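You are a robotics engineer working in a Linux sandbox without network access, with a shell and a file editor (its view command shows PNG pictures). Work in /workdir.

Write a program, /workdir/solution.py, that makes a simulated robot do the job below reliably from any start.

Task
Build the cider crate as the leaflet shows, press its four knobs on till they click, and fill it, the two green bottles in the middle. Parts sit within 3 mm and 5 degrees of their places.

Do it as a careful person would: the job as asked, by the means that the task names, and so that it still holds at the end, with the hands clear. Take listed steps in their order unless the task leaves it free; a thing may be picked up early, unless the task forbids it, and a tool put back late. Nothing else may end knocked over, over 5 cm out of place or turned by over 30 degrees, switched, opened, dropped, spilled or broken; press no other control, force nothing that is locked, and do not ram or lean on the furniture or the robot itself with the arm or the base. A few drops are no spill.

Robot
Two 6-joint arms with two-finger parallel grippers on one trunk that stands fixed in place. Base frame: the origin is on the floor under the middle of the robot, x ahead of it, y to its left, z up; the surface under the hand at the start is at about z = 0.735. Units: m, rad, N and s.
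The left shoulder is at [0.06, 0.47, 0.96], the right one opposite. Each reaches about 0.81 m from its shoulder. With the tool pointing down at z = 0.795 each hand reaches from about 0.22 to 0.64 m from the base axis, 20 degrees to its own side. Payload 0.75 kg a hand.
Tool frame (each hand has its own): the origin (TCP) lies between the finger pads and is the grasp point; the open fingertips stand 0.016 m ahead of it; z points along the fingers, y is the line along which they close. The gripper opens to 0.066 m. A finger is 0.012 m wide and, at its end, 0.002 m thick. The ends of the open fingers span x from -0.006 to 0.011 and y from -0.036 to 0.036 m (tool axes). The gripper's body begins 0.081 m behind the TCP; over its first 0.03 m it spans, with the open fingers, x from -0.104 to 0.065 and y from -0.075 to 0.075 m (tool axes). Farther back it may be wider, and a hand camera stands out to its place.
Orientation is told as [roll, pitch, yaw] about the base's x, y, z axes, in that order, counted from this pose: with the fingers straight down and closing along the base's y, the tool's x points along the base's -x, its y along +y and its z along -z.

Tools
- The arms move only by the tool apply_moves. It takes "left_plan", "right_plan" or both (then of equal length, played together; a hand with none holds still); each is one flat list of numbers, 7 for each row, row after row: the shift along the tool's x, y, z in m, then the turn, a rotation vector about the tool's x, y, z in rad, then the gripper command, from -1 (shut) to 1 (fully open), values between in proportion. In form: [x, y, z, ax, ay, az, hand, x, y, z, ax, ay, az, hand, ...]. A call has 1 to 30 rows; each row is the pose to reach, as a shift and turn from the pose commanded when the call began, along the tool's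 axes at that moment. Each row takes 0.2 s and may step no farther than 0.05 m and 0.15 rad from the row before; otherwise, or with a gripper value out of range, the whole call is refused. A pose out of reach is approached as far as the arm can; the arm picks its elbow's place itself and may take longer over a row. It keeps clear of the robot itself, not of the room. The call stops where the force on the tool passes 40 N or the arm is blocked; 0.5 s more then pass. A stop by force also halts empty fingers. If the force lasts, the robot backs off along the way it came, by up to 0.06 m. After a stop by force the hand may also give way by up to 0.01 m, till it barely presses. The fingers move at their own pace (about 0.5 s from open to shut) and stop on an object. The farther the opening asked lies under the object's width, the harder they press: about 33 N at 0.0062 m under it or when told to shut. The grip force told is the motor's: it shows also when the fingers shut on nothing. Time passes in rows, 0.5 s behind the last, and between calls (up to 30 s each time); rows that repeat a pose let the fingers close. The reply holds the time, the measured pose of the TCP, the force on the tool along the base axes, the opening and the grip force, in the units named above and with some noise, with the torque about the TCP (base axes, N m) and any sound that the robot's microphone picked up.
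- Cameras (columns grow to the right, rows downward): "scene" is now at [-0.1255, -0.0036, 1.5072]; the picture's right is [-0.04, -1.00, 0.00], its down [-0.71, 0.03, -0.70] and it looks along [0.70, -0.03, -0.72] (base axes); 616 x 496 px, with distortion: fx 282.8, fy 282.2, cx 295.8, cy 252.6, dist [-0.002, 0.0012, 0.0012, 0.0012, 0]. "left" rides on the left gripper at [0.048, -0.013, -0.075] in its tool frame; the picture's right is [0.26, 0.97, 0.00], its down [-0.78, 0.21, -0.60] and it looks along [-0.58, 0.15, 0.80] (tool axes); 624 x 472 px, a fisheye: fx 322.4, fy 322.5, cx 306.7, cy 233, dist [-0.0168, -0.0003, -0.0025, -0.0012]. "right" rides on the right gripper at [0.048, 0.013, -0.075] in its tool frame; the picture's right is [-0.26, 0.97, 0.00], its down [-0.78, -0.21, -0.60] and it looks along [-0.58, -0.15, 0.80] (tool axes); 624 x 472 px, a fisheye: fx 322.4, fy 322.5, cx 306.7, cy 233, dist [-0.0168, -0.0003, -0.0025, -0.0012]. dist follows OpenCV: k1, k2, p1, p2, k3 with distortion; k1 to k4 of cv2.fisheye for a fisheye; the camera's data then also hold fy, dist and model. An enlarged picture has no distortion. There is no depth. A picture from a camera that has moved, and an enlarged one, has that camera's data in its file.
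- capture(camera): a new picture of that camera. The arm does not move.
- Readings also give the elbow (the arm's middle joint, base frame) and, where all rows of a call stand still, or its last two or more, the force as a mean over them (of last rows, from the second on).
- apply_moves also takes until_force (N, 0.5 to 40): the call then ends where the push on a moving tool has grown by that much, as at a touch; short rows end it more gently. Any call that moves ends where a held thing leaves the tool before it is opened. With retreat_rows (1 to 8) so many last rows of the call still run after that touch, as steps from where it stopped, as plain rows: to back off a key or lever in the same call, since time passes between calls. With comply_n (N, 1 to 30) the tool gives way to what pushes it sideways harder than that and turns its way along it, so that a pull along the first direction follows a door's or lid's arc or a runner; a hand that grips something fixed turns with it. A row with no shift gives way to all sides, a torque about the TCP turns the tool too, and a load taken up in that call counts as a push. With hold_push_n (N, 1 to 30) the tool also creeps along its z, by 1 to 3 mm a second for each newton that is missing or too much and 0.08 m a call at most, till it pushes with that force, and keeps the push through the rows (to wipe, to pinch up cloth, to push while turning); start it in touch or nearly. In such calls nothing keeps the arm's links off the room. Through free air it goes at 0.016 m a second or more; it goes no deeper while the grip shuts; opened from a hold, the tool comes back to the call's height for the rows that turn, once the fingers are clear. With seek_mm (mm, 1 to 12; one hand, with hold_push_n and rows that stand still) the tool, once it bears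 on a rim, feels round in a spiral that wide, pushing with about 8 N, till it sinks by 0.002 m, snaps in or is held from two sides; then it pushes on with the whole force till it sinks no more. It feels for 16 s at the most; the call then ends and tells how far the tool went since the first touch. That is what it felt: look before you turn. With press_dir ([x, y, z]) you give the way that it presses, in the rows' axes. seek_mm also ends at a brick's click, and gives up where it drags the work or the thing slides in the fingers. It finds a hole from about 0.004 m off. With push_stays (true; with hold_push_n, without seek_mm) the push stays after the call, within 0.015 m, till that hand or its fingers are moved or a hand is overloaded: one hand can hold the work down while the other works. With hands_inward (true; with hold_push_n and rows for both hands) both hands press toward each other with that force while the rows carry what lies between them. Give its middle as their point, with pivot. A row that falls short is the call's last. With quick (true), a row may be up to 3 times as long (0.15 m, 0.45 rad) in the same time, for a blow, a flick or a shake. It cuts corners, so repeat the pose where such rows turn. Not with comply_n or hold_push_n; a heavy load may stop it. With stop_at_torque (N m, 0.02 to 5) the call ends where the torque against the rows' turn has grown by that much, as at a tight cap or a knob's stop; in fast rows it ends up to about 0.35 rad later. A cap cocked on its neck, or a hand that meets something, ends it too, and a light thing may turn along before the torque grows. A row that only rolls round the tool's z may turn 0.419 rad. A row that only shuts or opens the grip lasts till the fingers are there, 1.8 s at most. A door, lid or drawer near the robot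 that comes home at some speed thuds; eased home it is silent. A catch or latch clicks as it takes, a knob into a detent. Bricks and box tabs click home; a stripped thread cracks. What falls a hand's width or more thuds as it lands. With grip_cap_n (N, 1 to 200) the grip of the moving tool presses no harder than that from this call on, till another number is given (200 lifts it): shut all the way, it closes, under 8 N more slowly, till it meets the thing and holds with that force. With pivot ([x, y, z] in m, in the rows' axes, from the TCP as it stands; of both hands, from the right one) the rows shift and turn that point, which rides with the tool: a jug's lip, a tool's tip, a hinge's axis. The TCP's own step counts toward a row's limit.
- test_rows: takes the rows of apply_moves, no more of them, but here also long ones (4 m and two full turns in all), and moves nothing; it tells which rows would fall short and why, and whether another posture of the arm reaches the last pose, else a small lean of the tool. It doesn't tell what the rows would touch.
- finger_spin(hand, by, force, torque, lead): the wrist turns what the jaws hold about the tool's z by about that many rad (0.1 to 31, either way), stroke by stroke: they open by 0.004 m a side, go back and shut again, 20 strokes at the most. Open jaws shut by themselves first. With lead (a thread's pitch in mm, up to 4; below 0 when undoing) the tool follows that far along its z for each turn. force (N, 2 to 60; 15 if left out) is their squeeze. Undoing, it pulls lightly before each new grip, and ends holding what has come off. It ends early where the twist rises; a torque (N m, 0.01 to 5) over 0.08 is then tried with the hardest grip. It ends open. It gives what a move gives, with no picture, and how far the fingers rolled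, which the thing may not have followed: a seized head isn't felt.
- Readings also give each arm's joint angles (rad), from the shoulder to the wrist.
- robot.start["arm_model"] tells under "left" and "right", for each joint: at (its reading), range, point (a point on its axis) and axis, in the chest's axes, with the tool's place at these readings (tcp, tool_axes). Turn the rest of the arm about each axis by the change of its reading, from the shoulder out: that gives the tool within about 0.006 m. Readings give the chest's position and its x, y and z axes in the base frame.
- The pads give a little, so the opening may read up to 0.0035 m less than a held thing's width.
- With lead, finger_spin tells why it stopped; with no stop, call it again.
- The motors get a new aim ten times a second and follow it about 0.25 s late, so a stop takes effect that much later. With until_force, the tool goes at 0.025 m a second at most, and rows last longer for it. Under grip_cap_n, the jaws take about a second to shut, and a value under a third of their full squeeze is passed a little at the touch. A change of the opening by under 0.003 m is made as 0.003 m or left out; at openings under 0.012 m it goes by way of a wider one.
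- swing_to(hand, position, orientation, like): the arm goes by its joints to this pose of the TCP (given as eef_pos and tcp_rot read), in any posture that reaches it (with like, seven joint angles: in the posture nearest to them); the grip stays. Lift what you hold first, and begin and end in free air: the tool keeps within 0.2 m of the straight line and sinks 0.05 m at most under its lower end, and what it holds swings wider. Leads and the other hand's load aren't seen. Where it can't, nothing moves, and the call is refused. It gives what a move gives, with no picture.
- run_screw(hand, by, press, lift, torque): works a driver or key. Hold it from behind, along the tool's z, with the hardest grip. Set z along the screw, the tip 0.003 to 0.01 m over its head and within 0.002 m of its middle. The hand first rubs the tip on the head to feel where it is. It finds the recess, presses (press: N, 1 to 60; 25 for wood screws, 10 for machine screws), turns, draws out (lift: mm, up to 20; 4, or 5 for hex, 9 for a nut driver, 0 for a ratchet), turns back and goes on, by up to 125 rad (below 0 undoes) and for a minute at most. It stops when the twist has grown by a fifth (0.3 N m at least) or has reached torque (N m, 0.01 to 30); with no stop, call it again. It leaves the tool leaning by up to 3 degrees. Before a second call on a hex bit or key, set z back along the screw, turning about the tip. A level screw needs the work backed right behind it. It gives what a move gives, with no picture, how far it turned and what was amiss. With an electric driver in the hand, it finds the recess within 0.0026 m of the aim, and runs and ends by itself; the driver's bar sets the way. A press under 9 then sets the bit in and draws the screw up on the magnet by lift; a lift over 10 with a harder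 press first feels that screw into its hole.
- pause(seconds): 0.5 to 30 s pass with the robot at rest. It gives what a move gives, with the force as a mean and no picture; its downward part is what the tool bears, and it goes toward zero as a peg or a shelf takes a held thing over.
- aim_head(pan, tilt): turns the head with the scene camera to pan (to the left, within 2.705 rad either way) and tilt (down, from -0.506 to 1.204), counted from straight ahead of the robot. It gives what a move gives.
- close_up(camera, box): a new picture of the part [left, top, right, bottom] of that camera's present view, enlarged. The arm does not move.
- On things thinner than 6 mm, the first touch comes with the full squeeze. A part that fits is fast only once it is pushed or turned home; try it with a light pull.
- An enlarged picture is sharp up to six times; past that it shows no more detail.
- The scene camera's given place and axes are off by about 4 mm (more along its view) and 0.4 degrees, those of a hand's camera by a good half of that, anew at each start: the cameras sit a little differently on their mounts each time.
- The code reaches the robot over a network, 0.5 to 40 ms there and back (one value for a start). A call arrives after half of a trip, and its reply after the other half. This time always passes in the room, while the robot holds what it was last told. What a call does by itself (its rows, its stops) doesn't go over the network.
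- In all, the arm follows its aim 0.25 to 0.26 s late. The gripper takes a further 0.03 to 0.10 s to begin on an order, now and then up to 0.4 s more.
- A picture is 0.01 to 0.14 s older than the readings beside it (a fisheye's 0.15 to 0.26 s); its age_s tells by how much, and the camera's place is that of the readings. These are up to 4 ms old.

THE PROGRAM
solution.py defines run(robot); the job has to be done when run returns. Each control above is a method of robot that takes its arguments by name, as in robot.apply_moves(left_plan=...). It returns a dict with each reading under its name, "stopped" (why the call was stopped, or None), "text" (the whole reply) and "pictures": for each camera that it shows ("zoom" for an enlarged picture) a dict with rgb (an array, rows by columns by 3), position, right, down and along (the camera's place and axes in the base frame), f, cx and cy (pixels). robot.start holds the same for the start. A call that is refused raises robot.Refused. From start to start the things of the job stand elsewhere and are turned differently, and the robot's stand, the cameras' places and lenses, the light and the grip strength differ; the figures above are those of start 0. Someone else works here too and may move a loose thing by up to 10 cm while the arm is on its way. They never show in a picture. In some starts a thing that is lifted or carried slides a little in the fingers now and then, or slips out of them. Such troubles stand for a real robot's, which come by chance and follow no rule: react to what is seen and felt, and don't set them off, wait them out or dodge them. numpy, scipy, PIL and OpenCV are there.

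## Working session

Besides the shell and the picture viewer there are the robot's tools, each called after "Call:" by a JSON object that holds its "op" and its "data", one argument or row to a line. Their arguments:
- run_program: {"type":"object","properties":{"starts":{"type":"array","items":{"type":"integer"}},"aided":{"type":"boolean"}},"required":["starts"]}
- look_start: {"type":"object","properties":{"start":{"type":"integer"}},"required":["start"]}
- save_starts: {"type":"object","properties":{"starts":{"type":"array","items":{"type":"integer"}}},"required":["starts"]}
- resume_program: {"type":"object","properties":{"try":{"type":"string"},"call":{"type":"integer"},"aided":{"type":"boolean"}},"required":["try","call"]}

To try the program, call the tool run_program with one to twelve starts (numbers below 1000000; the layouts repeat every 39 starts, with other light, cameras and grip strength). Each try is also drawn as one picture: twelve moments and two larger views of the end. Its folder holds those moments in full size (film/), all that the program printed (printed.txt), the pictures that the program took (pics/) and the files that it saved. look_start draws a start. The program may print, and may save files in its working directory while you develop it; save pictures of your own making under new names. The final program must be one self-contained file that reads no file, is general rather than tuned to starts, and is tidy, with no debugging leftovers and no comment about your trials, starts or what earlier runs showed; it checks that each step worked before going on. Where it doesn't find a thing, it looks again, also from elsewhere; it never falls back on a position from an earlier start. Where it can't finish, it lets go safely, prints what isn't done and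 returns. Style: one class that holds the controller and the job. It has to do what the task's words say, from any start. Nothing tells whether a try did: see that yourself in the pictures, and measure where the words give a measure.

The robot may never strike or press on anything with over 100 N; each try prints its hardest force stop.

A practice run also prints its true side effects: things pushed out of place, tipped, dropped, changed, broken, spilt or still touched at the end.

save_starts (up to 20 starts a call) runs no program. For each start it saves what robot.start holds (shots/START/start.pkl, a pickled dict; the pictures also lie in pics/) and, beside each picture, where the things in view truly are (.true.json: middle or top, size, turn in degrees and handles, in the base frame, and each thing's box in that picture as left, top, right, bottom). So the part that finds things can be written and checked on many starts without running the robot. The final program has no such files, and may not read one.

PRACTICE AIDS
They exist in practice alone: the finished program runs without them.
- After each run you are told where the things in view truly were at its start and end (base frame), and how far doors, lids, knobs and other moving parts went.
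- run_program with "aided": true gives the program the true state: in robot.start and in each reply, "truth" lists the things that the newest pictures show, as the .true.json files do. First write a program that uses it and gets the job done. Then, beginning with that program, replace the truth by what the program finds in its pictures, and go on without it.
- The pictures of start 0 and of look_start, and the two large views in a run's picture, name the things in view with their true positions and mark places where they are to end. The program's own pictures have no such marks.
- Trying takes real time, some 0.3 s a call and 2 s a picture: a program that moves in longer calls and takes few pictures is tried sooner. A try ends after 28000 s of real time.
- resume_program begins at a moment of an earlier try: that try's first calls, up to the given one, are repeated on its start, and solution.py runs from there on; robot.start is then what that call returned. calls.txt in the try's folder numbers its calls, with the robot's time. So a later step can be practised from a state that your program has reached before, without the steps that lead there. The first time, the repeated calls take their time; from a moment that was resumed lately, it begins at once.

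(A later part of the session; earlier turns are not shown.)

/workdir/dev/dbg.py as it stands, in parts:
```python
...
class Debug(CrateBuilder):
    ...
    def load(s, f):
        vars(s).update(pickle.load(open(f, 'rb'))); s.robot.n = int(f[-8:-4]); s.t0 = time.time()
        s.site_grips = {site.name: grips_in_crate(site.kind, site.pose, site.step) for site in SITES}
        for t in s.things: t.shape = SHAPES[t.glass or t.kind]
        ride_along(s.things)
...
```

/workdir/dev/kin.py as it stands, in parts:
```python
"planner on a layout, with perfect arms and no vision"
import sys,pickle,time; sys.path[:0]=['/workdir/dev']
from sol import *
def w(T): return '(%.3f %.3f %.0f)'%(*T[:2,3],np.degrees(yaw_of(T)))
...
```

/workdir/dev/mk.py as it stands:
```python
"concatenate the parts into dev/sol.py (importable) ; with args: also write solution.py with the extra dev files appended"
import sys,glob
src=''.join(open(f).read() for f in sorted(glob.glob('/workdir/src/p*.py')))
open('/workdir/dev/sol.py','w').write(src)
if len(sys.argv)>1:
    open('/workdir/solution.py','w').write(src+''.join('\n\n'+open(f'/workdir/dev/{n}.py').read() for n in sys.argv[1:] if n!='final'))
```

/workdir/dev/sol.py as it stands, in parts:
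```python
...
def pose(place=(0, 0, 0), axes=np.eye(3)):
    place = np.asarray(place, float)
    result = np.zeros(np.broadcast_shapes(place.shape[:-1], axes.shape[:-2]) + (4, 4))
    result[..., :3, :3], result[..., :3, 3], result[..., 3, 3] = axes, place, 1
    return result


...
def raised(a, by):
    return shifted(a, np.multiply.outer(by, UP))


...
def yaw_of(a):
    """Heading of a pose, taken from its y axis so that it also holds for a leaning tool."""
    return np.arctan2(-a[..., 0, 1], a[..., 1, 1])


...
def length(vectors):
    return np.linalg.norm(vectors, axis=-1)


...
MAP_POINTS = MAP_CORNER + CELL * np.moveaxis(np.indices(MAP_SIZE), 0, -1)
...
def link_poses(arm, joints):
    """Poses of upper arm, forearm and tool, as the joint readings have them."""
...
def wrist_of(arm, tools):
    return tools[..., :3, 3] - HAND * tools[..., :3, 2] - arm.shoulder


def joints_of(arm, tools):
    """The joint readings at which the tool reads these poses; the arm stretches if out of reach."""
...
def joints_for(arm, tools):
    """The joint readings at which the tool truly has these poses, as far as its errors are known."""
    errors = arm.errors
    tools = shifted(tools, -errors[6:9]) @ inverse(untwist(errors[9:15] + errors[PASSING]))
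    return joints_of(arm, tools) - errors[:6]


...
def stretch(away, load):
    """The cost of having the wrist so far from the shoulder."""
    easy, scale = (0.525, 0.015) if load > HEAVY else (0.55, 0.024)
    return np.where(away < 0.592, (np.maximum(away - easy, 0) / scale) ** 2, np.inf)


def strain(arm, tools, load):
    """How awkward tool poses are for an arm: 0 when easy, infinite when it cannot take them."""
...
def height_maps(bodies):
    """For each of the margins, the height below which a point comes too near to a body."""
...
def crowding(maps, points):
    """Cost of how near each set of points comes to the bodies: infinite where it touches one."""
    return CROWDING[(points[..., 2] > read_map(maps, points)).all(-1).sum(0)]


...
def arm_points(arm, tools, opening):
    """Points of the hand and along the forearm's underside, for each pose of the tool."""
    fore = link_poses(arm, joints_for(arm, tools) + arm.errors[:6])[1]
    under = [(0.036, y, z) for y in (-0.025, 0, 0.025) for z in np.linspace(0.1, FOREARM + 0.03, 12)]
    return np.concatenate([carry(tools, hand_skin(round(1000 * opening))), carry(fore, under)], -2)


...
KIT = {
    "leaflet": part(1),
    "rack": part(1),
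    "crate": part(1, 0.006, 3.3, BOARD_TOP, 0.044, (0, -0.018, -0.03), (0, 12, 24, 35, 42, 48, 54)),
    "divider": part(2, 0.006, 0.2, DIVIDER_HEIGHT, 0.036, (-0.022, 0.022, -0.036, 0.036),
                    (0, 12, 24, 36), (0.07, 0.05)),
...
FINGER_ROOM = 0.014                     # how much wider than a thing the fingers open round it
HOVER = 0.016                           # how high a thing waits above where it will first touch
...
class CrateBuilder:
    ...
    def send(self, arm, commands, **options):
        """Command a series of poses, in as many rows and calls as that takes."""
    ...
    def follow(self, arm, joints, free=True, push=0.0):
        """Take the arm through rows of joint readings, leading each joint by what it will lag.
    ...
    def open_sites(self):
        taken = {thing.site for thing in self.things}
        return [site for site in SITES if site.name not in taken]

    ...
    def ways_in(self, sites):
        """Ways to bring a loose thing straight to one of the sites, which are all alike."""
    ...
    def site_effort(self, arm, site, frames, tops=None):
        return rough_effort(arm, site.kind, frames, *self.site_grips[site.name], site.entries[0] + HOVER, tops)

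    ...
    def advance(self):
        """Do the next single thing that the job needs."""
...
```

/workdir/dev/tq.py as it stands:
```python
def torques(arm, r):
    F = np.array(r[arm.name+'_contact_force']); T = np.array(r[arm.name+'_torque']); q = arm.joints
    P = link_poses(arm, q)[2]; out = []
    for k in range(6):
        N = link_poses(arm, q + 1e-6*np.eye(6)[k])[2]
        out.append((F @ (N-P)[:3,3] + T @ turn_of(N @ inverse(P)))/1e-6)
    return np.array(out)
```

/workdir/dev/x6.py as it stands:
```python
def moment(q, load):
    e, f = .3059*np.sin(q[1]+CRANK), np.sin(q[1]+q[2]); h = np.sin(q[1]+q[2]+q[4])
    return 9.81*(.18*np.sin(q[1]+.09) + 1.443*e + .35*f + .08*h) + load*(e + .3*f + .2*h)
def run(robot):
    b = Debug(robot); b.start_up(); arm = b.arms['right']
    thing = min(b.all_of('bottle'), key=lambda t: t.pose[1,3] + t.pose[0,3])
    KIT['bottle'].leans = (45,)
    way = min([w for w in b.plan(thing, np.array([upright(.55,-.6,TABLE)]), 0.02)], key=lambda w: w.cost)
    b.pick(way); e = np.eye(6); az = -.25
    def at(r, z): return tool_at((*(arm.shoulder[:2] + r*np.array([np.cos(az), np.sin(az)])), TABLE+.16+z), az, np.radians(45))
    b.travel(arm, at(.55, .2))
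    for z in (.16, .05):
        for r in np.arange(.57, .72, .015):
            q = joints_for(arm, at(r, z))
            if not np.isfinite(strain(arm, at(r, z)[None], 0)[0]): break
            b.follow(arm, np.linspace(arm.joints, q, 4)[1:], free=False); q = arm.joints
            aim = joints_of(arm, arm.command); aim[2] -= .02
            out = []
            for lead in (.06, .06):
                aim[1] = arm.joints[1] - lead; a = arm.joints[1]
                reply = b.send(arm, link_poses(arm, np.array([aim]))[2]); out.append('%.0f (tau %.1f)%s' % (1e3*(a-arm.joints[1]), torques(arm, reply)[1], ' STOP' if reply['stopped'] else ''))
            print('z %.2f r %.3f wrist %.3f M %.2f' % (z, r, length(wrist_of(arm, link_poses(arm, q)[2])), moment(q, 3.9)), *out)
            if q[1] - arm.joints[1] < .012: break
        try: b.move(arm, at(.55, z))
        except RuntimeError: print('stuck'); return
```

Call:
{"op": "run_program", "data": {
  "starts": [5,2]
}}

```text
start 5: the program ran to its end; ended at 68 s after 38 calls; force stops 0; side effects: porch crate bottle2 is still touched; picture: runs/022_start5/film.png
truly, at the start (base frame, m): crate floor middle [0.532, -0.004, 0.785], turned -92.0 degrees; short slat middle [0.564, 0.469, 0.744], turned -147.0 degrees; long slat middle [0.331, 0.321, 0.744], turned 88.0 degrees; short slat middle [0.561, 0.232, 0.744], turned -155.0 degrees; long slat middle [0.429, 0.272, 0.744], turned -87.0 degrees; short slat middle [0.569, 0.311, 0.744], turned -1.0 degrees; long slat middle [0.326, 0.023, 0.744], turned -94.0 degrees; short slat middle [0.577, 0.376, 0.744], turned 2.0 degrees; long slat middle [0.398, -0.004, 0.744], turned -88.0 degrees; cross divider middle [0.39, -0.18, 0.773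], turned 0.0 degrees; cross divider middle [0.39, -0.23, 0.773], turned 0.0 degrees; stubby cider bottle middle [0.542, -0.192, 0.82], turned -80.0 degrees; stubby apple juice bottle middle [0.488, -0.303, 0.82], turned -75.0 degrees; stubby cider bottle middle [0.438, -0.401, 0.82], turned 150.0 degrees; stubby cider bottle middle [0.72, -0.282, 0.82], turned -63.0 degrees; stubby apple juice bottle middle [0.632, -0.232, 0.82], turned -79.0 degrees
truly, at the end (base frame, m): crate floor middle [0.532, -0.004, 0.785], turned -92.0 degrees; short slat middle [0.564, 0.469, 0.744], turned -147.0 degrees; long slat middle [0.331, 0.321, 0.744], turned 88.0 degrees; short slat middle [0.561, 0.232, 0.744], turned -155.0 degrees; long slat middle [0.429, 0.272, 0.744], turned -87.0 degrees; short slat middle [0.569, 0.311, 0.744], turned -1.0 degrees; long slat middle [0.326, 0.023, 0.744], turned -94.0 degrees; short slat middle [0.577, 0.376, 0.744], turned 2.0 degrees; long slat middle [0.398, -0.004, 0.744], turned -88.0 degrees; cross divider middle [0.39, -0.18, 0.773], turned 0.0 degrees; cross divider middle [0.39, -0.23, 0.773], turned 0.0 degrees; stubby cider bottle middle [0.542, -0.192, 0.82], turned -80.0 degrees; stubby apple juice bottle middle [0.488, -0.303, 0.82], turned -75.0 degrees; stubby cider bottle middle [0.595, -0.616, 0.866], turned 90.0 degrees; stubby cider bottle middle [0.72, -0.282, 0.82], turned -63.0 degrees; stubby apple juice bottle middle [0.632, -0.232, 0.82], turned -79.0 degrees
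z 0.16 r 0.570 wrist 0.492 M 8.66 24 (tau 6.2) 21 (tau 6.7)
z 0.16 r 0.585 wrist 0.504 M 9.01 12 (tau 6.2) 16 (tau 5.1)
z 0.16 r 0.600 wrist 0.519 M 9.40 3 (tau 6.8) 2 (tau 7.5)
z 0.05 r 0.570 wrist 0.450 M 8.94 3 (tau 7.1) 3 (tau 7.0)

start 2: the program ran to its end; ended at 87 s after 56 calls; force stops 0; side effects: porch crate bottle2 is still touched; picture: runs/022_start2/film.png
truly, at the start (base frame, m): crate floor middle [0.491, -0.045, 0.785], turned -91.0 degrees; short slat middle [0.541, 0.12, 0.744], turned 2.0 degrees; long slat middle [0.288, 0.284, 0.744], turned -94.0 degrees; short slat middle [0.522, 0.198, 0.744], turned 4.0 degrees; long slat middle [0.365, 0.269, 0.744], turned -94.0 degrees; short slat middle [0.592, 0.27, 0.744], turned -5.0 degrees; long slat middle [0.304, -0.005, 0.744], turned -90.0 degrees; short slat middle [0.528, 0.358, 0.744], turned -25.0 degrees; long slat middle [0.348, -0.017, 0.744], turned -89.0 degrees; cross divider middle [0.34, -0.23, 0.773], turned 0.0 degrees; cross divider middle [0.34, -0.28, 0.773], turned 0.0 degrees; stubby cider bottle middle [0.497, -0.232, 0.82], turned -83.0 degrees; stubby apple juice bottle middle [0.485, -0.319, 0.82], turned 44.0 degrees; stubby cider bottle middle [0.374, -0.448, 0.82], turned -59.0 degrees; stubby cider bottle middle [0.597, -0.252, 0.82], turned 174.0 degrees; stubby apple juice bottle middle [0.57, -0.345, 0.82], turned -90.0 degrees
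truly, at the end (base frame, m): crate floor middle [0.491, -0.045, 0.785], turned -91.0 degrees; short slat middle [0.541, 0.12, 0.744], turned 2.0 degrees; long slat middle [0.288, 0.284, 0.744], turned -94.0 degrees; short slat middle [0.522, 0.198, 0.744], turned 4.0 degrees; long slat middle [0.365, 0.269, 0.744], turned -94.0 degrees; short slat middle [0.592, 0.27, 0.744], turned -5.0 degrees; long slat middle [0.304, -0.005, 0.744], turned -90.0 degrees; short slat middle [0.528, 0.358, 0.744], turned -25.0 degrees; long slat middle [0.348, -0.017, 0.744], turned -89.0 degrees; cross divider middle [0.34, -0.23, 0.773], turned 0.0 degrees; cross divider middle [0.34, -0.28, 0.773], turned 0.0 degrees; stubby cider bottle middle [0.497, -0.232, 0.82], turned -83.0 degrees; stubby apple juice bottle middle [0.485, -0.319, 0.82], turned 44.0 degrees; stubby cider bottle middle [0.589, -0.616, 0.864], turned -28.0 degrees; stubby cider bottle middle [0.597, -0.252, 0.82], turned 174.0 degrees; stubby apple juice bottle middle [0.57, -0.345, 0.82], turned -90.0 degrees
z 0.16 r 0.570 wrist 0.498 M 8.79 12 (tau 6.8) 14 (tau 6.2)
z 0.16 r 0.585 wrist 0.510 M 9.13 10 (tau 6.9) 11 (tau 5.3)
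z 0.16 r 0.600 wrist 0.523 M 9.47 10 (tau 6.8) 10 (tau 6.9)
z 0.16 r 0.615 wrist 0.536 M 9.83 7 (tau 6.7) 4 (tau 8.0)
z 0.05 r 0.570 wrist 0.453 M 8.97 12 (tau 6.9) 13 (tau 7.3)
z 0.05 r 0.585 wrist 0.469 M 9.32 11 (tau 7.3) 10 (tau 7.0)
z 0.05 r 0.600 wrist 0.482 M 9.63 9 (tau 7.1) 11 (tau 6.6)
z 0.05 r 0.615 wrist 0.497 M 9.97 9 (tau 6.8) 10 (tau 7.2)
z 0.05 r 0.630 wrist 0.512 M 10.30 10 (tau 7.4) 9 (tau 7.6)
z 0.05 r 0.645 wrist 0.526 M 10.64 4 (tau 7.8) 2 (tau 8.3)
```

```bash
cd /workdir; python - <<'E'
s=open('dev/x6.py').read()
i=s.index("    for z in (.16")
s=s[:i].replace('45','52')+'''    for z, r in ((.06, .6), (.06, .63), (.06, .655), (.06, .675), (.06, .69), (.06, .705)):
        q = joints_for(arm, at(r, z))
        b.follow(arm, np.linspace(arm.joints, q, 6)[1:], free=False); q = arm.joints
        aim = joints_of(arm, arm.command); aim[2] = q[2] - .034; out = []; moved = 0
        for lead in (.05, .06, .07, .08, .09, .1, .11, .12):
            aim[1] = arm.joints[1] - lead; a = arm.joints[1]
            reply = b.send(arm, link_poses(arm, np.array([aim]))[2]); out.append('%.0f:%.0f/%.1f%s' % (1e3*lead, 1e3*(a-arm.joints[1]), torques(arm, reply)[1], 'STOP' if reply['stopped'] else ''))
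            moved += a - arm.joints[1] > .008
            if reply['stopped'] or moved > 1: break
        print('r %.3f wrist %.3f M %.2f' % (r, length(wrist_of(arm, link_poses(arm, q)[2])), moment(q, 3.9)), *out)
'''
open('dev/x6.py','w').write(s)
E
python dev/mk.py dbg tq x6
```

```text
(no output)
```

Call:
{"op": "run_program", "data": {
  "starts": [5,2]
}}

```text
start 5: the program ran to its end; ended at 93 s after 61 calls; force stops 3, the hardest at 40 N; side effects: porch crate bottle2 is still touched; picture: runs/023_start5/film.png
truly, at the start (base frame, m): crate floor middle [0.532, -0.004, 0.785], turned -92.0 degrees; short slat middle [0.564, 0.469, 0.744], turned -147.0 degrees; long slat middle [0.331, 0.321, 0.744], turned 88.0 degrees; short slat middle [0.561, 0.232, 0.744], turned -155.0 degrees; long slat middle [0.429, 0.272, 0.744], turned -87.0 degrees; short slat middle [0.569, 0.311, 0.744], turned -1.0 degrees; long slat middle [0.326, 0.023, 0.744], turned -94.0 degrees; short slat middle [0.577, 0.376, 0.744], turned 2.0 degrees; long slat middle [0.398, -0.004, 0.744], turned -88.0 degrees; cross divider middle [0.39, -0.18, 0.773], turned 0.0 degrees; cross divider middle [0.39, -0.23, 0.773], turned 0.0 degrees; stubby cider bottle middle [0.542, -0.192, 0.82], turned -80.0 degrees; stubby apple juice bottle middle [0.488, -0.303, 0.82], turned -75.0 degrees; stubby cider bottle middle [0.438, -0.401, 0.82], turned 150.0 degrees; stubby cider bottle middle [0.72, -0.282, 0.82], turned -63.0 degrees; stubby apple juice bottle middle [0.632, -0.232, 0.82], turned -79.0 degrees
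truly, at the end (base frame, m): crate floor middle [0.532, -0.004, 0.785], turned -92.0 degrees; short slat middle [0.564, 0.469, 0.744], turned -147.0 degrees; long slat middle [0.331, 0.321, 0.744], turned 88.0 degrees; short slat middle [0.561, 0.232, 0.744], turned -155.0 degrees; long slat middle [0.429, 0.272, 0.744], turned -87.0 degrees; short slat middle [0.569, 0.311, 0.744], turned -1.0 degrees; long slat middle [0.326, 0.023, 0.744], turned -94.0 degrees; short slat middle [0.577, 0.376, 0.744], turned 2.0 degrees; long slat middle [0.398, -0.004, 0.744], turned -88.0 degrees; cross divider middle [0.39, -0.18, 0.773], turned 0.0 degrees; cross divider middle [0.39, -0.23, 0.773], turned 0.0 degrees; stubby cider bottle middle [0.542, -0.192, 0.82], turned -80.0 degrees; stubby apple juice bottle middle [0.488, -0.303, 0.82], turned -75.0 degrees; stubby cider bottle middle [0.752, -0.657, 0.888], turned 60.0 degrees; stubby cider bottle middle [0.72, -0.282, 0.82], turned -63.0 degrees; stubby apple juice bottle middle [0.632, -0.232, 0.82], turned -79.0 degrees
r 0.600 wrist 0.462 M 9.42 50:1/6.9 60:10/6.9 70:20/6.4
r 0.630 wrist 0.488 M 10.04 50:-1/6.7 60:2/7.5 70:13/7.1 80:30/5.5
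r 0.655 wrist 0.512 M 10.58 50:0/6.0 60:0/7.2 70:14/7.3 80:22/7.3
r 0.675 wrist 0.530 M 10.98 50:0/7.2 60:3/6.8 70:2/8.6 80:2/9.4 90:0/11.2 100:0/1.2STOP
r 0.690 wrist 0.545 M 11.33 50:-0/7.4 60:1/7.5 70:0/8.3 80:-0/9.8 90:0/1.2STOP
r 0.705 wrist 0.561 M 11.70 50:0/6.6 60:1/6.5 70:1/7.9 80:0/7.7 90:1/2.2STOP

start 2: the program ran to its end; ended at 90 s after 63 calls; force stops 3, the hardest at 40 N; side effects: porch crate bottle2 is still touched; picture: runs/023_start2/film.png
truly, at the start (base frame, m): crate floor middle [0.491, -0.045, 0.785], turned -91.0 degrees; short slat middle [0.541, 0.12, 0.744], turned 2.0 degrees; long slat middle [0.288, 0.284, 0.744], turned -94.0 degrees; short slat middle [0.522, 0.198, 0.744], turned 4.0 degrees; long slat middle [0.365, 0.269, 0.744], turned -94.0 degrees; short slat middle [0.592, 0.27, 0.744], turned -5.0 degrees; long slat middle [0.304, -0.005, 0.744], turned -90.0 degrees; short slat middle [0.528, 0.358, 0.744], turned -25.0 degrees; long slat middle [0.348, -0.017, 0.744], turned -89.0 degrees; cross divider middle [0.34, -0.23, 0.773], turned 0.0 degrees; cross divider middle [0.34, -0.28, 0.773], turned 0.0 degrees; stubby cider bottle middle [0.497, -0.232, 0.82], turned -83.0 degrees; stubby apple juice bottle middle [0.485, -0.319, 0.82], turned 44.0 degrees; stubby cider bottle middle [0.374, -0.448, 0.82], turned -59.0 degrees; stubby cider bottle middle [0.597, -0.252, 0.82], turned 174.0 degrees; stubby apple juice bottle middle [0.57, -0.345, 0.82], turned -90.0 degrees
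truly, at the end (base frame, m): crate floor middle [0.491, -0.045, 0.785], turned -91.0 degrees; short slat middle [0.541, 0.12, 0.744], turned 2.0 degrees; long slat middle [0.288, 0.284, 0.744], turned -94.0 degrees; short slat middle [0.522, 0.198, 0.744], turned 4.0 degrees; long slat middle [0.365, 0.269, 0.744], turned -94.0 degrees; short slat middle [0.592, 0.27, 0.744], turned -5.0 degrees; long slat middle [0.304, -0.005, 0.744], turned -90.0 degrees; short slat middle [0.528, 0.358, 0.744], turned -25.0 degrees; long slat middle [0.348, -0.017, 0.744], turned -89.0 degrees; cross divider middle [0.34, -0.23, 0.773], turned 0.0 degrees; cross divider middle [0.34, -0.28, 0.773], turned 0.0 degrees; stubby cider bottle middle [0.497, -0.232, 0.82], turned -83.0 degrees; stubby apple juice bottle middle [0.485, -0.319, 0.82], turned 44.0 degrees; stubby cider bottle middle [0.741, -0.657, 0.884], turned -14.0 degrees; stubby cider bottle middle [0.597, -0.252, 0.82], turned 174.0 degrees; stubby apple juice bottle middle [0.57, -0.345, 0.82], turned -90.0 degrees
r 0.600 wrist 0.464 M 9.45 50:1/7.6 60:12/7.3 70:20/7.0
r 0.630 wrist 0.490 M 10.04 50:-1/7.9 60:9/7.3 70:18/7.6
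r 0.655 wrist 0.514 M 10.59 50:-0/6.6 60:4/6.9 70:16/7.1 80:24/7.2
r 0.675 wrist 0.534 M 11.04 50:-0/7.3 60:5/7.6 70:13/7.3 80:6/9.5 90:-0/11.6 100:1/12.3 110:1/0.8STOP
r 0.690 wrist 0.548 M 11.37 50:-1/7.5 60:1/8.2 70:-0/9.4 80:1/10.2 90:1/11.5 100:0/1.3STOP
r 0.705 wrist 0.564 M 11.72 50:-2/7.2 60:-0/8.2 70:2/6.8 80:1/8.5 90:-1/10.4 100:2/12.4 110:-1/1.8STOP
```

```bash
cd /workdir
for n in 2 4 9 22 25 33 36 19; do grep "^$n " /tmp/kin1.txt | sed -E 's/0\.([0-9]{2})[0-9]/.\1/g' | awk '{o=""; for(i=1;i<=NF && i<=44;i++) o=o" "$i; print o}' | cut -c1-520; done
```

```text
 2 70s 40 worst 1.8 LONG>0:1.8(.30 -.00 -90)(.46 -.52 180) LONG>0:1.6(.34 -.01 -89)(.41 -.62 180) CRATE>35:1.8(.49 -.04 -91)(.36 -.05 180) di>12:0.5 di>0:0.6 sh<20:1.0 sh<40:1.7 lo>0:0.1 lo<0:0.1 sh<0:0.5 SHORT<0:0.7(.52 .36 -25)(.49 .27 -30) SHORT<0:0.7(.49 .27 -30)(.44 .20 -30) SHORT<0:0.7(.44 .20 -30)(.49 .27 -30) SHORT<0:0.7(.49 .27
 4 35s 40 worst 4.6 LONG<0:0.8(.33 .14 -88)(.41 .40 -90) LONG<0:1.4(.27 .06 -92)(.36 .67 -0) SHORT<20:4.6(.47 .02 -178)(.56 .67 150) CRATE<12:0.8(.51 .16 -180)(.34 .07 180) di>12:0.5 di>24:0.7 sh<0:0.8 sh<20:1.0 lo<0:0.1 lo<0:0.5 sh<0:0.5 sh<10:0.9 lo<0:0.5 lo<10:0.5 kn>0:0.3 kn>24:0.9 kn>34:1.5 KNOB>0:0.8(.30 -.38 0)(.41 -.42 45) KNOB>0:0.5(.41
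 9 47s 40 worst 7.6 LONG>0:1.6(.33 -.02 -92)(.41 -.62 180) LONG<10:4.5(.39 -.01 -86)(.44 .47 60) CRATE>42:7.6(.54 -.05 -90)(.36 -.05 180)!.55 di>12:0.5 di>0:0.6 sh<20:1.0 sh<40:1.7 lo>0:0.1 lo<0:0.1 sh<0:0.5 sh<40:1.5 lo<0:0.0 LONG<0:0.2(.32 .24 -92)(.41 .25 -90) LONG<0:0.3(.41 .25 -90)(.51 .32 -90) LONG<0:0.2(.51 .32 -90)(.41 .32 -90)
 22 35s 40 worst 7.1 LONG<0:1.0(.40 .15 -86)(.46 .60 90) LONG>40:6.5(.32 .16 -83)(.54 -.42 -120) CRATE<42:6.3(.57 .17 -97)(.38 .14 15)!.55 di<24:0.9 di>36:2.0 sh<10:0.9 sh<10:1.0 lo<0:0.1 lo<0:0.1 sh<0:0.6 sh<0:0.5 lo<0:0.2 LONG>0:7.1(.54 -.42 -120)(.36 -.57 180) LONG>0:6.3(.36 -.57 180)(.44 -.42 120) LONG>0:6.6(.44 -.42 120)(.56 -.45 90)
 25 33s 40 worst 6.3 LONG<0:1.3(.36 .07 -88)(.39 .62 30) LONG<0:3.8(.42 .06 -83)(.24 .27 -90) CRATE<42:6.3(.58 .07 -79)(.38 .11 -15)!.54 di>36:1.3 di>24:1.3 sh<10:0.9 sh<20:1.4 lo<0:0.1 lo<0:0.1 sh<0:1.2 sh<20:0.8 lo<0:0.1 lo<0:0.2 kn>12:0.4 kn>24:0.9 KNOB>0:1.0(.36 -.29 0)(.29 -.17 -0) kn<42:3.1 KNOB>0:1.4(.30 -.50 0)(.41 -.55 -0) KNOB>0:1.0(.41
 33 8s 1 worst 1.1 LONG<0:1.1(.35 .10 94)(.39 .62 -150) FAIL there is no way to move a long divider['(.38 .16 150)', '(.38 .16 150)', '(.38 .16 150)', '(.38 .16 150)']
 36 16s 10 worst 4.3 LONG<0:1.6(.31 .05 -90)(.41 .57 -0) LONG>20:4.3(.37 .03 -88)(.49 -.45 -120) CRATE<35:1.3(.51 .08 -82)(.36 .03 -0) di>12:0.5 di>24:0.7 sh<0:0.8 sh<20:1.2 lo<0:0.1 lo>0:0.2 sh<0:0.5 FAIL there is no way to move a short short['(.36 .03 0)', '(.36 .03 0)', '(.36 .03
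 19 27s 26 worst 7.0 CRATE>35:1.5(.53 -.08 -100)(.42 -.68 -165) di>0:0.6 di>0:0.6 SHORT<40:5.1(.55 .10 1)(.46 -.07 -90) sh>0:1.1 SHORT<40:5.1(.52 .16 3)(.46 -.07 -90) sh>0:1.1 lo>0:0.1 lo>10:0.4 SHORT<20:1.8(.59 .23 17)(.24 -.12 -90) sh>0:0.5 SHORT<20:2.0(.56 .37 -50)(.24 -.12 -90) sh>0:0.5 lo>30:7.0 LONG<30:1.6(.27 .16 88)(.24 -.15 90)
```

```bash
cd /workdir; cat > dev/k2.py <<'E'
import sys; sys.path[:0]=['/workdir/dev']
from kin import *
class Stop(Exception): pass
class K(Kin):
    def set_aside(s,things,keep_clear=()):
        if keep_clear: return super().set_aside(things,keep_clear)
        sites=s.open_sites(); sites=[x for x in sites if x.step==sites[0].step]
        print('  need relay',[x.name for x in sites],'crate',w(s.crate.pose),'ways',[(x.arm.name[0],round(x.cost,1)) for x in s.ways_in(sites)])
        for site in sites:
          for arm in s.arms.values():
            tools,costs=s.site_grips[site.name]; T=s.crate.pose@tools; spec=KIT[site.kind]; rise=site.entries[0]+HOVER
            st=np.maximum(strain(arm,T,spec.weight),strain(arm,raised(T,max(rise,spec.top-spec.grip+.03)),spec.weight))
            cr=crowding(height_maps(s.things),arm_points(arm,T,spec.width+FINGER_ROOM))
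            r=s.site_effort(arm,site,s.crate.pose[None])[0]
            if r<50:
                k=np.argmin(costs+stretch(length(wrist_of(arm,raised(T,rise)))+.004,0))
                print('    ',site.name,arm.name,'rough %.1f'%r,'strain %.1f'%(costs+st).min(),'exact %.1f'%(costs+st+cr).min(),'at rough best: q',joints_for(arm,T[k]).round(2),'strain %.1f crowd %.1f'%(st[k],cr[k]))
        s.k=getattr(s,'k',0)+1
        if s.k>0: raise Stop
for n in map(int,sys.argv[1:]):
    b=K(n); print(n)
    try:
        while b.open_sites(): b.advance()
    except (Stop,RuntimeError) as e: print('  ',repr(e))
E
(OMP_NUM_THREADS=1 python dev/k2.py 2 4 9 36 > /tmp/a.txt &  OMP_NUM_THREADS=1 python dev/k2.py 23 25 30 34 > /tmp/b.txt; wait); cat /tmp/a.txt /tmp/b.txt | grep -v Stop | cut -c1-190; python - <<'E'
import pickle,numpy as np,sys
sys.path[:0]=['/workdir/dev']
from sol import *
o=[]
for n in range(39):
    L,t=pickle.load(open(f'lay/{n}.pkl','rb')); c=[P for k,g,P in L if k=='crate'][0]; m=MAP_POINTS[t>0]
    o.append('%d:%.2f|%.2f..%.2f c(%.2f %.2f %.0f)'%(n,m[:,0].min(),m[:,1].min(),m[:,1].max(),*c[:2,3],np.degrees(yaw_of(c))%180))
print('  '.join(o))
E
```

```text
2
  need relay [(3, -0.11, 0)] crate (0.366 -0.052 180) ways []
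     (3, -0.11, 0) left rough 1.4 strain 1.4 exact 1.5 at rough best: q [-0.7   0.93  1.11 -0.77  0.78  1.34] strain 0.0 crowd 0.1
     (3, -0.11, 0) right rough 0.7 strain 0.6 exact 0.7 at rough best: q [ 0.66  0.8   1.23  0.35  0.92 -1.1 ] strain 0.0 crowd 0.1
4
  need relay [(5, -0.11, -0.076)] crate (0.348 0.074 180) ways []
     (5, -0.11, -0.076) left rough 0.3 strain 0.3 exact 0.6 at rough best: q [-0.68  0.66  1.31  0.    1.17  2.46] strain 0.4 crowd 0.3
9
  need relay [(4, 0, 0.076)] crate (0.366 -0.052 180) ways []
     (4, 0, 0.076) right rough 0.0 strain 0.0 exact 0.0 at rough best: q [ 0.85  0.54  1.61  0.    0.99 -2.29] strain 0.2 crowd 0.0
36
  need relay [(3, 0.11, 0)] crate (0.366 0.038 -0) ways []
     (3, 0.11, 0) left rough 0.7 strain 0.7 exact 0.8 at rough best: q [-0.68  0.83  1.17 -0.33  0.95  1.06] strain 0.0 crowd 0.1
     (3, 0.11, 0) right rough 1.4 strain 1.3 exact 1.4 at rough best: q [ 0.68  0.89  1.17  0.8   0.77 -1.4 ] strain 0.0 crowd 1.5
23
  need relay [(4, 0, 0.076)] crate (0.366 0.110 -0) ways []
     (4, 0, 0.076) left rough 0.0 strain 0.0 exact 0.0 at rough best: q [-0.74  0.44  1.78  0.    0.91 -0.74] strain 0.0 crowd 0.0
25
  need relay [(5, -0.11, 0.076), (5, 0.11, 0.076)] crate (0.384 0.110 -15) ways []
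     (5, -0.11, 0.076) left rough 0.3 strain 0.3 exact 0.6 at rough best: q [-0.82  0.23  2.05  0.    0.86 -0.56] strain 0.0 crowd 0.3
     (5, 0.11, 0.076) left rough 0.4 strain 0.4 exact 0.7 at rough best: q [-0.64  0.69  1.28  0.09  0.98 -0.42] strain 0.0 crowd 0.3
30
  need relay [(5, 0.11, 0.076)] crate (0.366 0.074 -0) ways []
     (5, 0.11, 0.076) left rough 0.3 strain 0.3 exact 0.6 at rough best: q [-0.65  0.73  1.18  0.    1.23 -0.65] strain 0.0 crowd 0.3
34
  need relay [(5, 0.11, 0.076)] crate (0.384 0.038 -0) ways []
     (5, 0.11, 0.076) left rough 0.4 strain 0.4 exact 0.7 at rough best: q [-0.73  0.75  1.16  0.16  1.08 -0.8 ] strain 0.0 crowd 0.3
0:0.20|-0.71..0.82 c(0.52 0.03 84)  1:0.20|-0.72..0.82 c(0.50 0.02 95)  2:0.22|-0.76..0.74 c(0.49 -0.04 89)  3:0.20|-0.72..0.81 c(0.51 0.00 91)  4:0.20|-0.67..0.83 c(0.51 0.16 0)  5:0.22|-0.71..0.82 c(0.53 -0.00 88)  6:0.21|-0.72..0.81 c(0.51 0.03 87)  7:0.20|-0.64..0.82 c(0.52 0.13 86)  8:0.20|-0.68..0.83 c(0.45 0.10 84)  9:0.23|-0.77..0.74 c(0.55 -0.05 90)  10:0.21|-0.72..0.82 c(0.55 0.02 90)  11:0.21|-0.67..0.83 c(0.52 0.11 96)  12:0.22|-0.73..0.55 c(0.47 0.01 91)  13:0.22|-0.68..0.69 c(0.52 0.03 91)  14:0.22|-0.66..0.67 c(0.50 0.09 89)  15:0.22|-0.73..0.58 c(0.54 0.03 83)  16:0.22|-0.63..0.73 c(0.54 0.10 96)  17:0.22|-0.73..0.65 c(0.49 0.03 86)  18:0.22|-0.78..0.56 c(0.49 -0.07 87)  19:0.22|-0.83..0.48 c(0.53 -0.08 80)  20:0.22|-0.83..0.47 c(0.51 -0.09 106)  21:0.22|-0.68..0.57 c(0.49 0.03 101)  22:0.23|-0.63..0.86 c(0.57 0.17 83)  23:0.22|-0.64..0.81 c(0.51 0.10 94)  24:0.22|-0.73..0.55 c(0.52 -0.01 94)  25:0.22|-0.68..0.78 c(0.59 0.07 101)  26:0.22|-0.66..0.78 c(0.53 0.12 95)  27:0.22|-0.78..0.47 c(0.54 -0.03 91)  28:0.22|-0.73..0.61 c(0.51 0.04 90)  29:0.22|-0.73..0.53 c(0.50 -0.02 91)  30:0.22|-0.63..0.72 c(0.53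 0.11 96)  31:0.22|-0.78..0.49 c(0.51 -0.03 78)  32:0.22|-0.73..0.55 c(0.53 0.02 76)  33:0.22|-0.63..0.81 c(0.55 0.14 89)  34:0.22|-0.69..0.69 c(0.61 0.12 179)  35:0.22|-0.68..0.76 c(0.55 0.13 88)  36:0.22|-0.68..0.74 c(0.51 0.08 98)  37:0.22|-0.78..0.56 c(0.60 -0.06 86)  38:0.22|-0.73..0.68 c(0.51 0.05 88)
```

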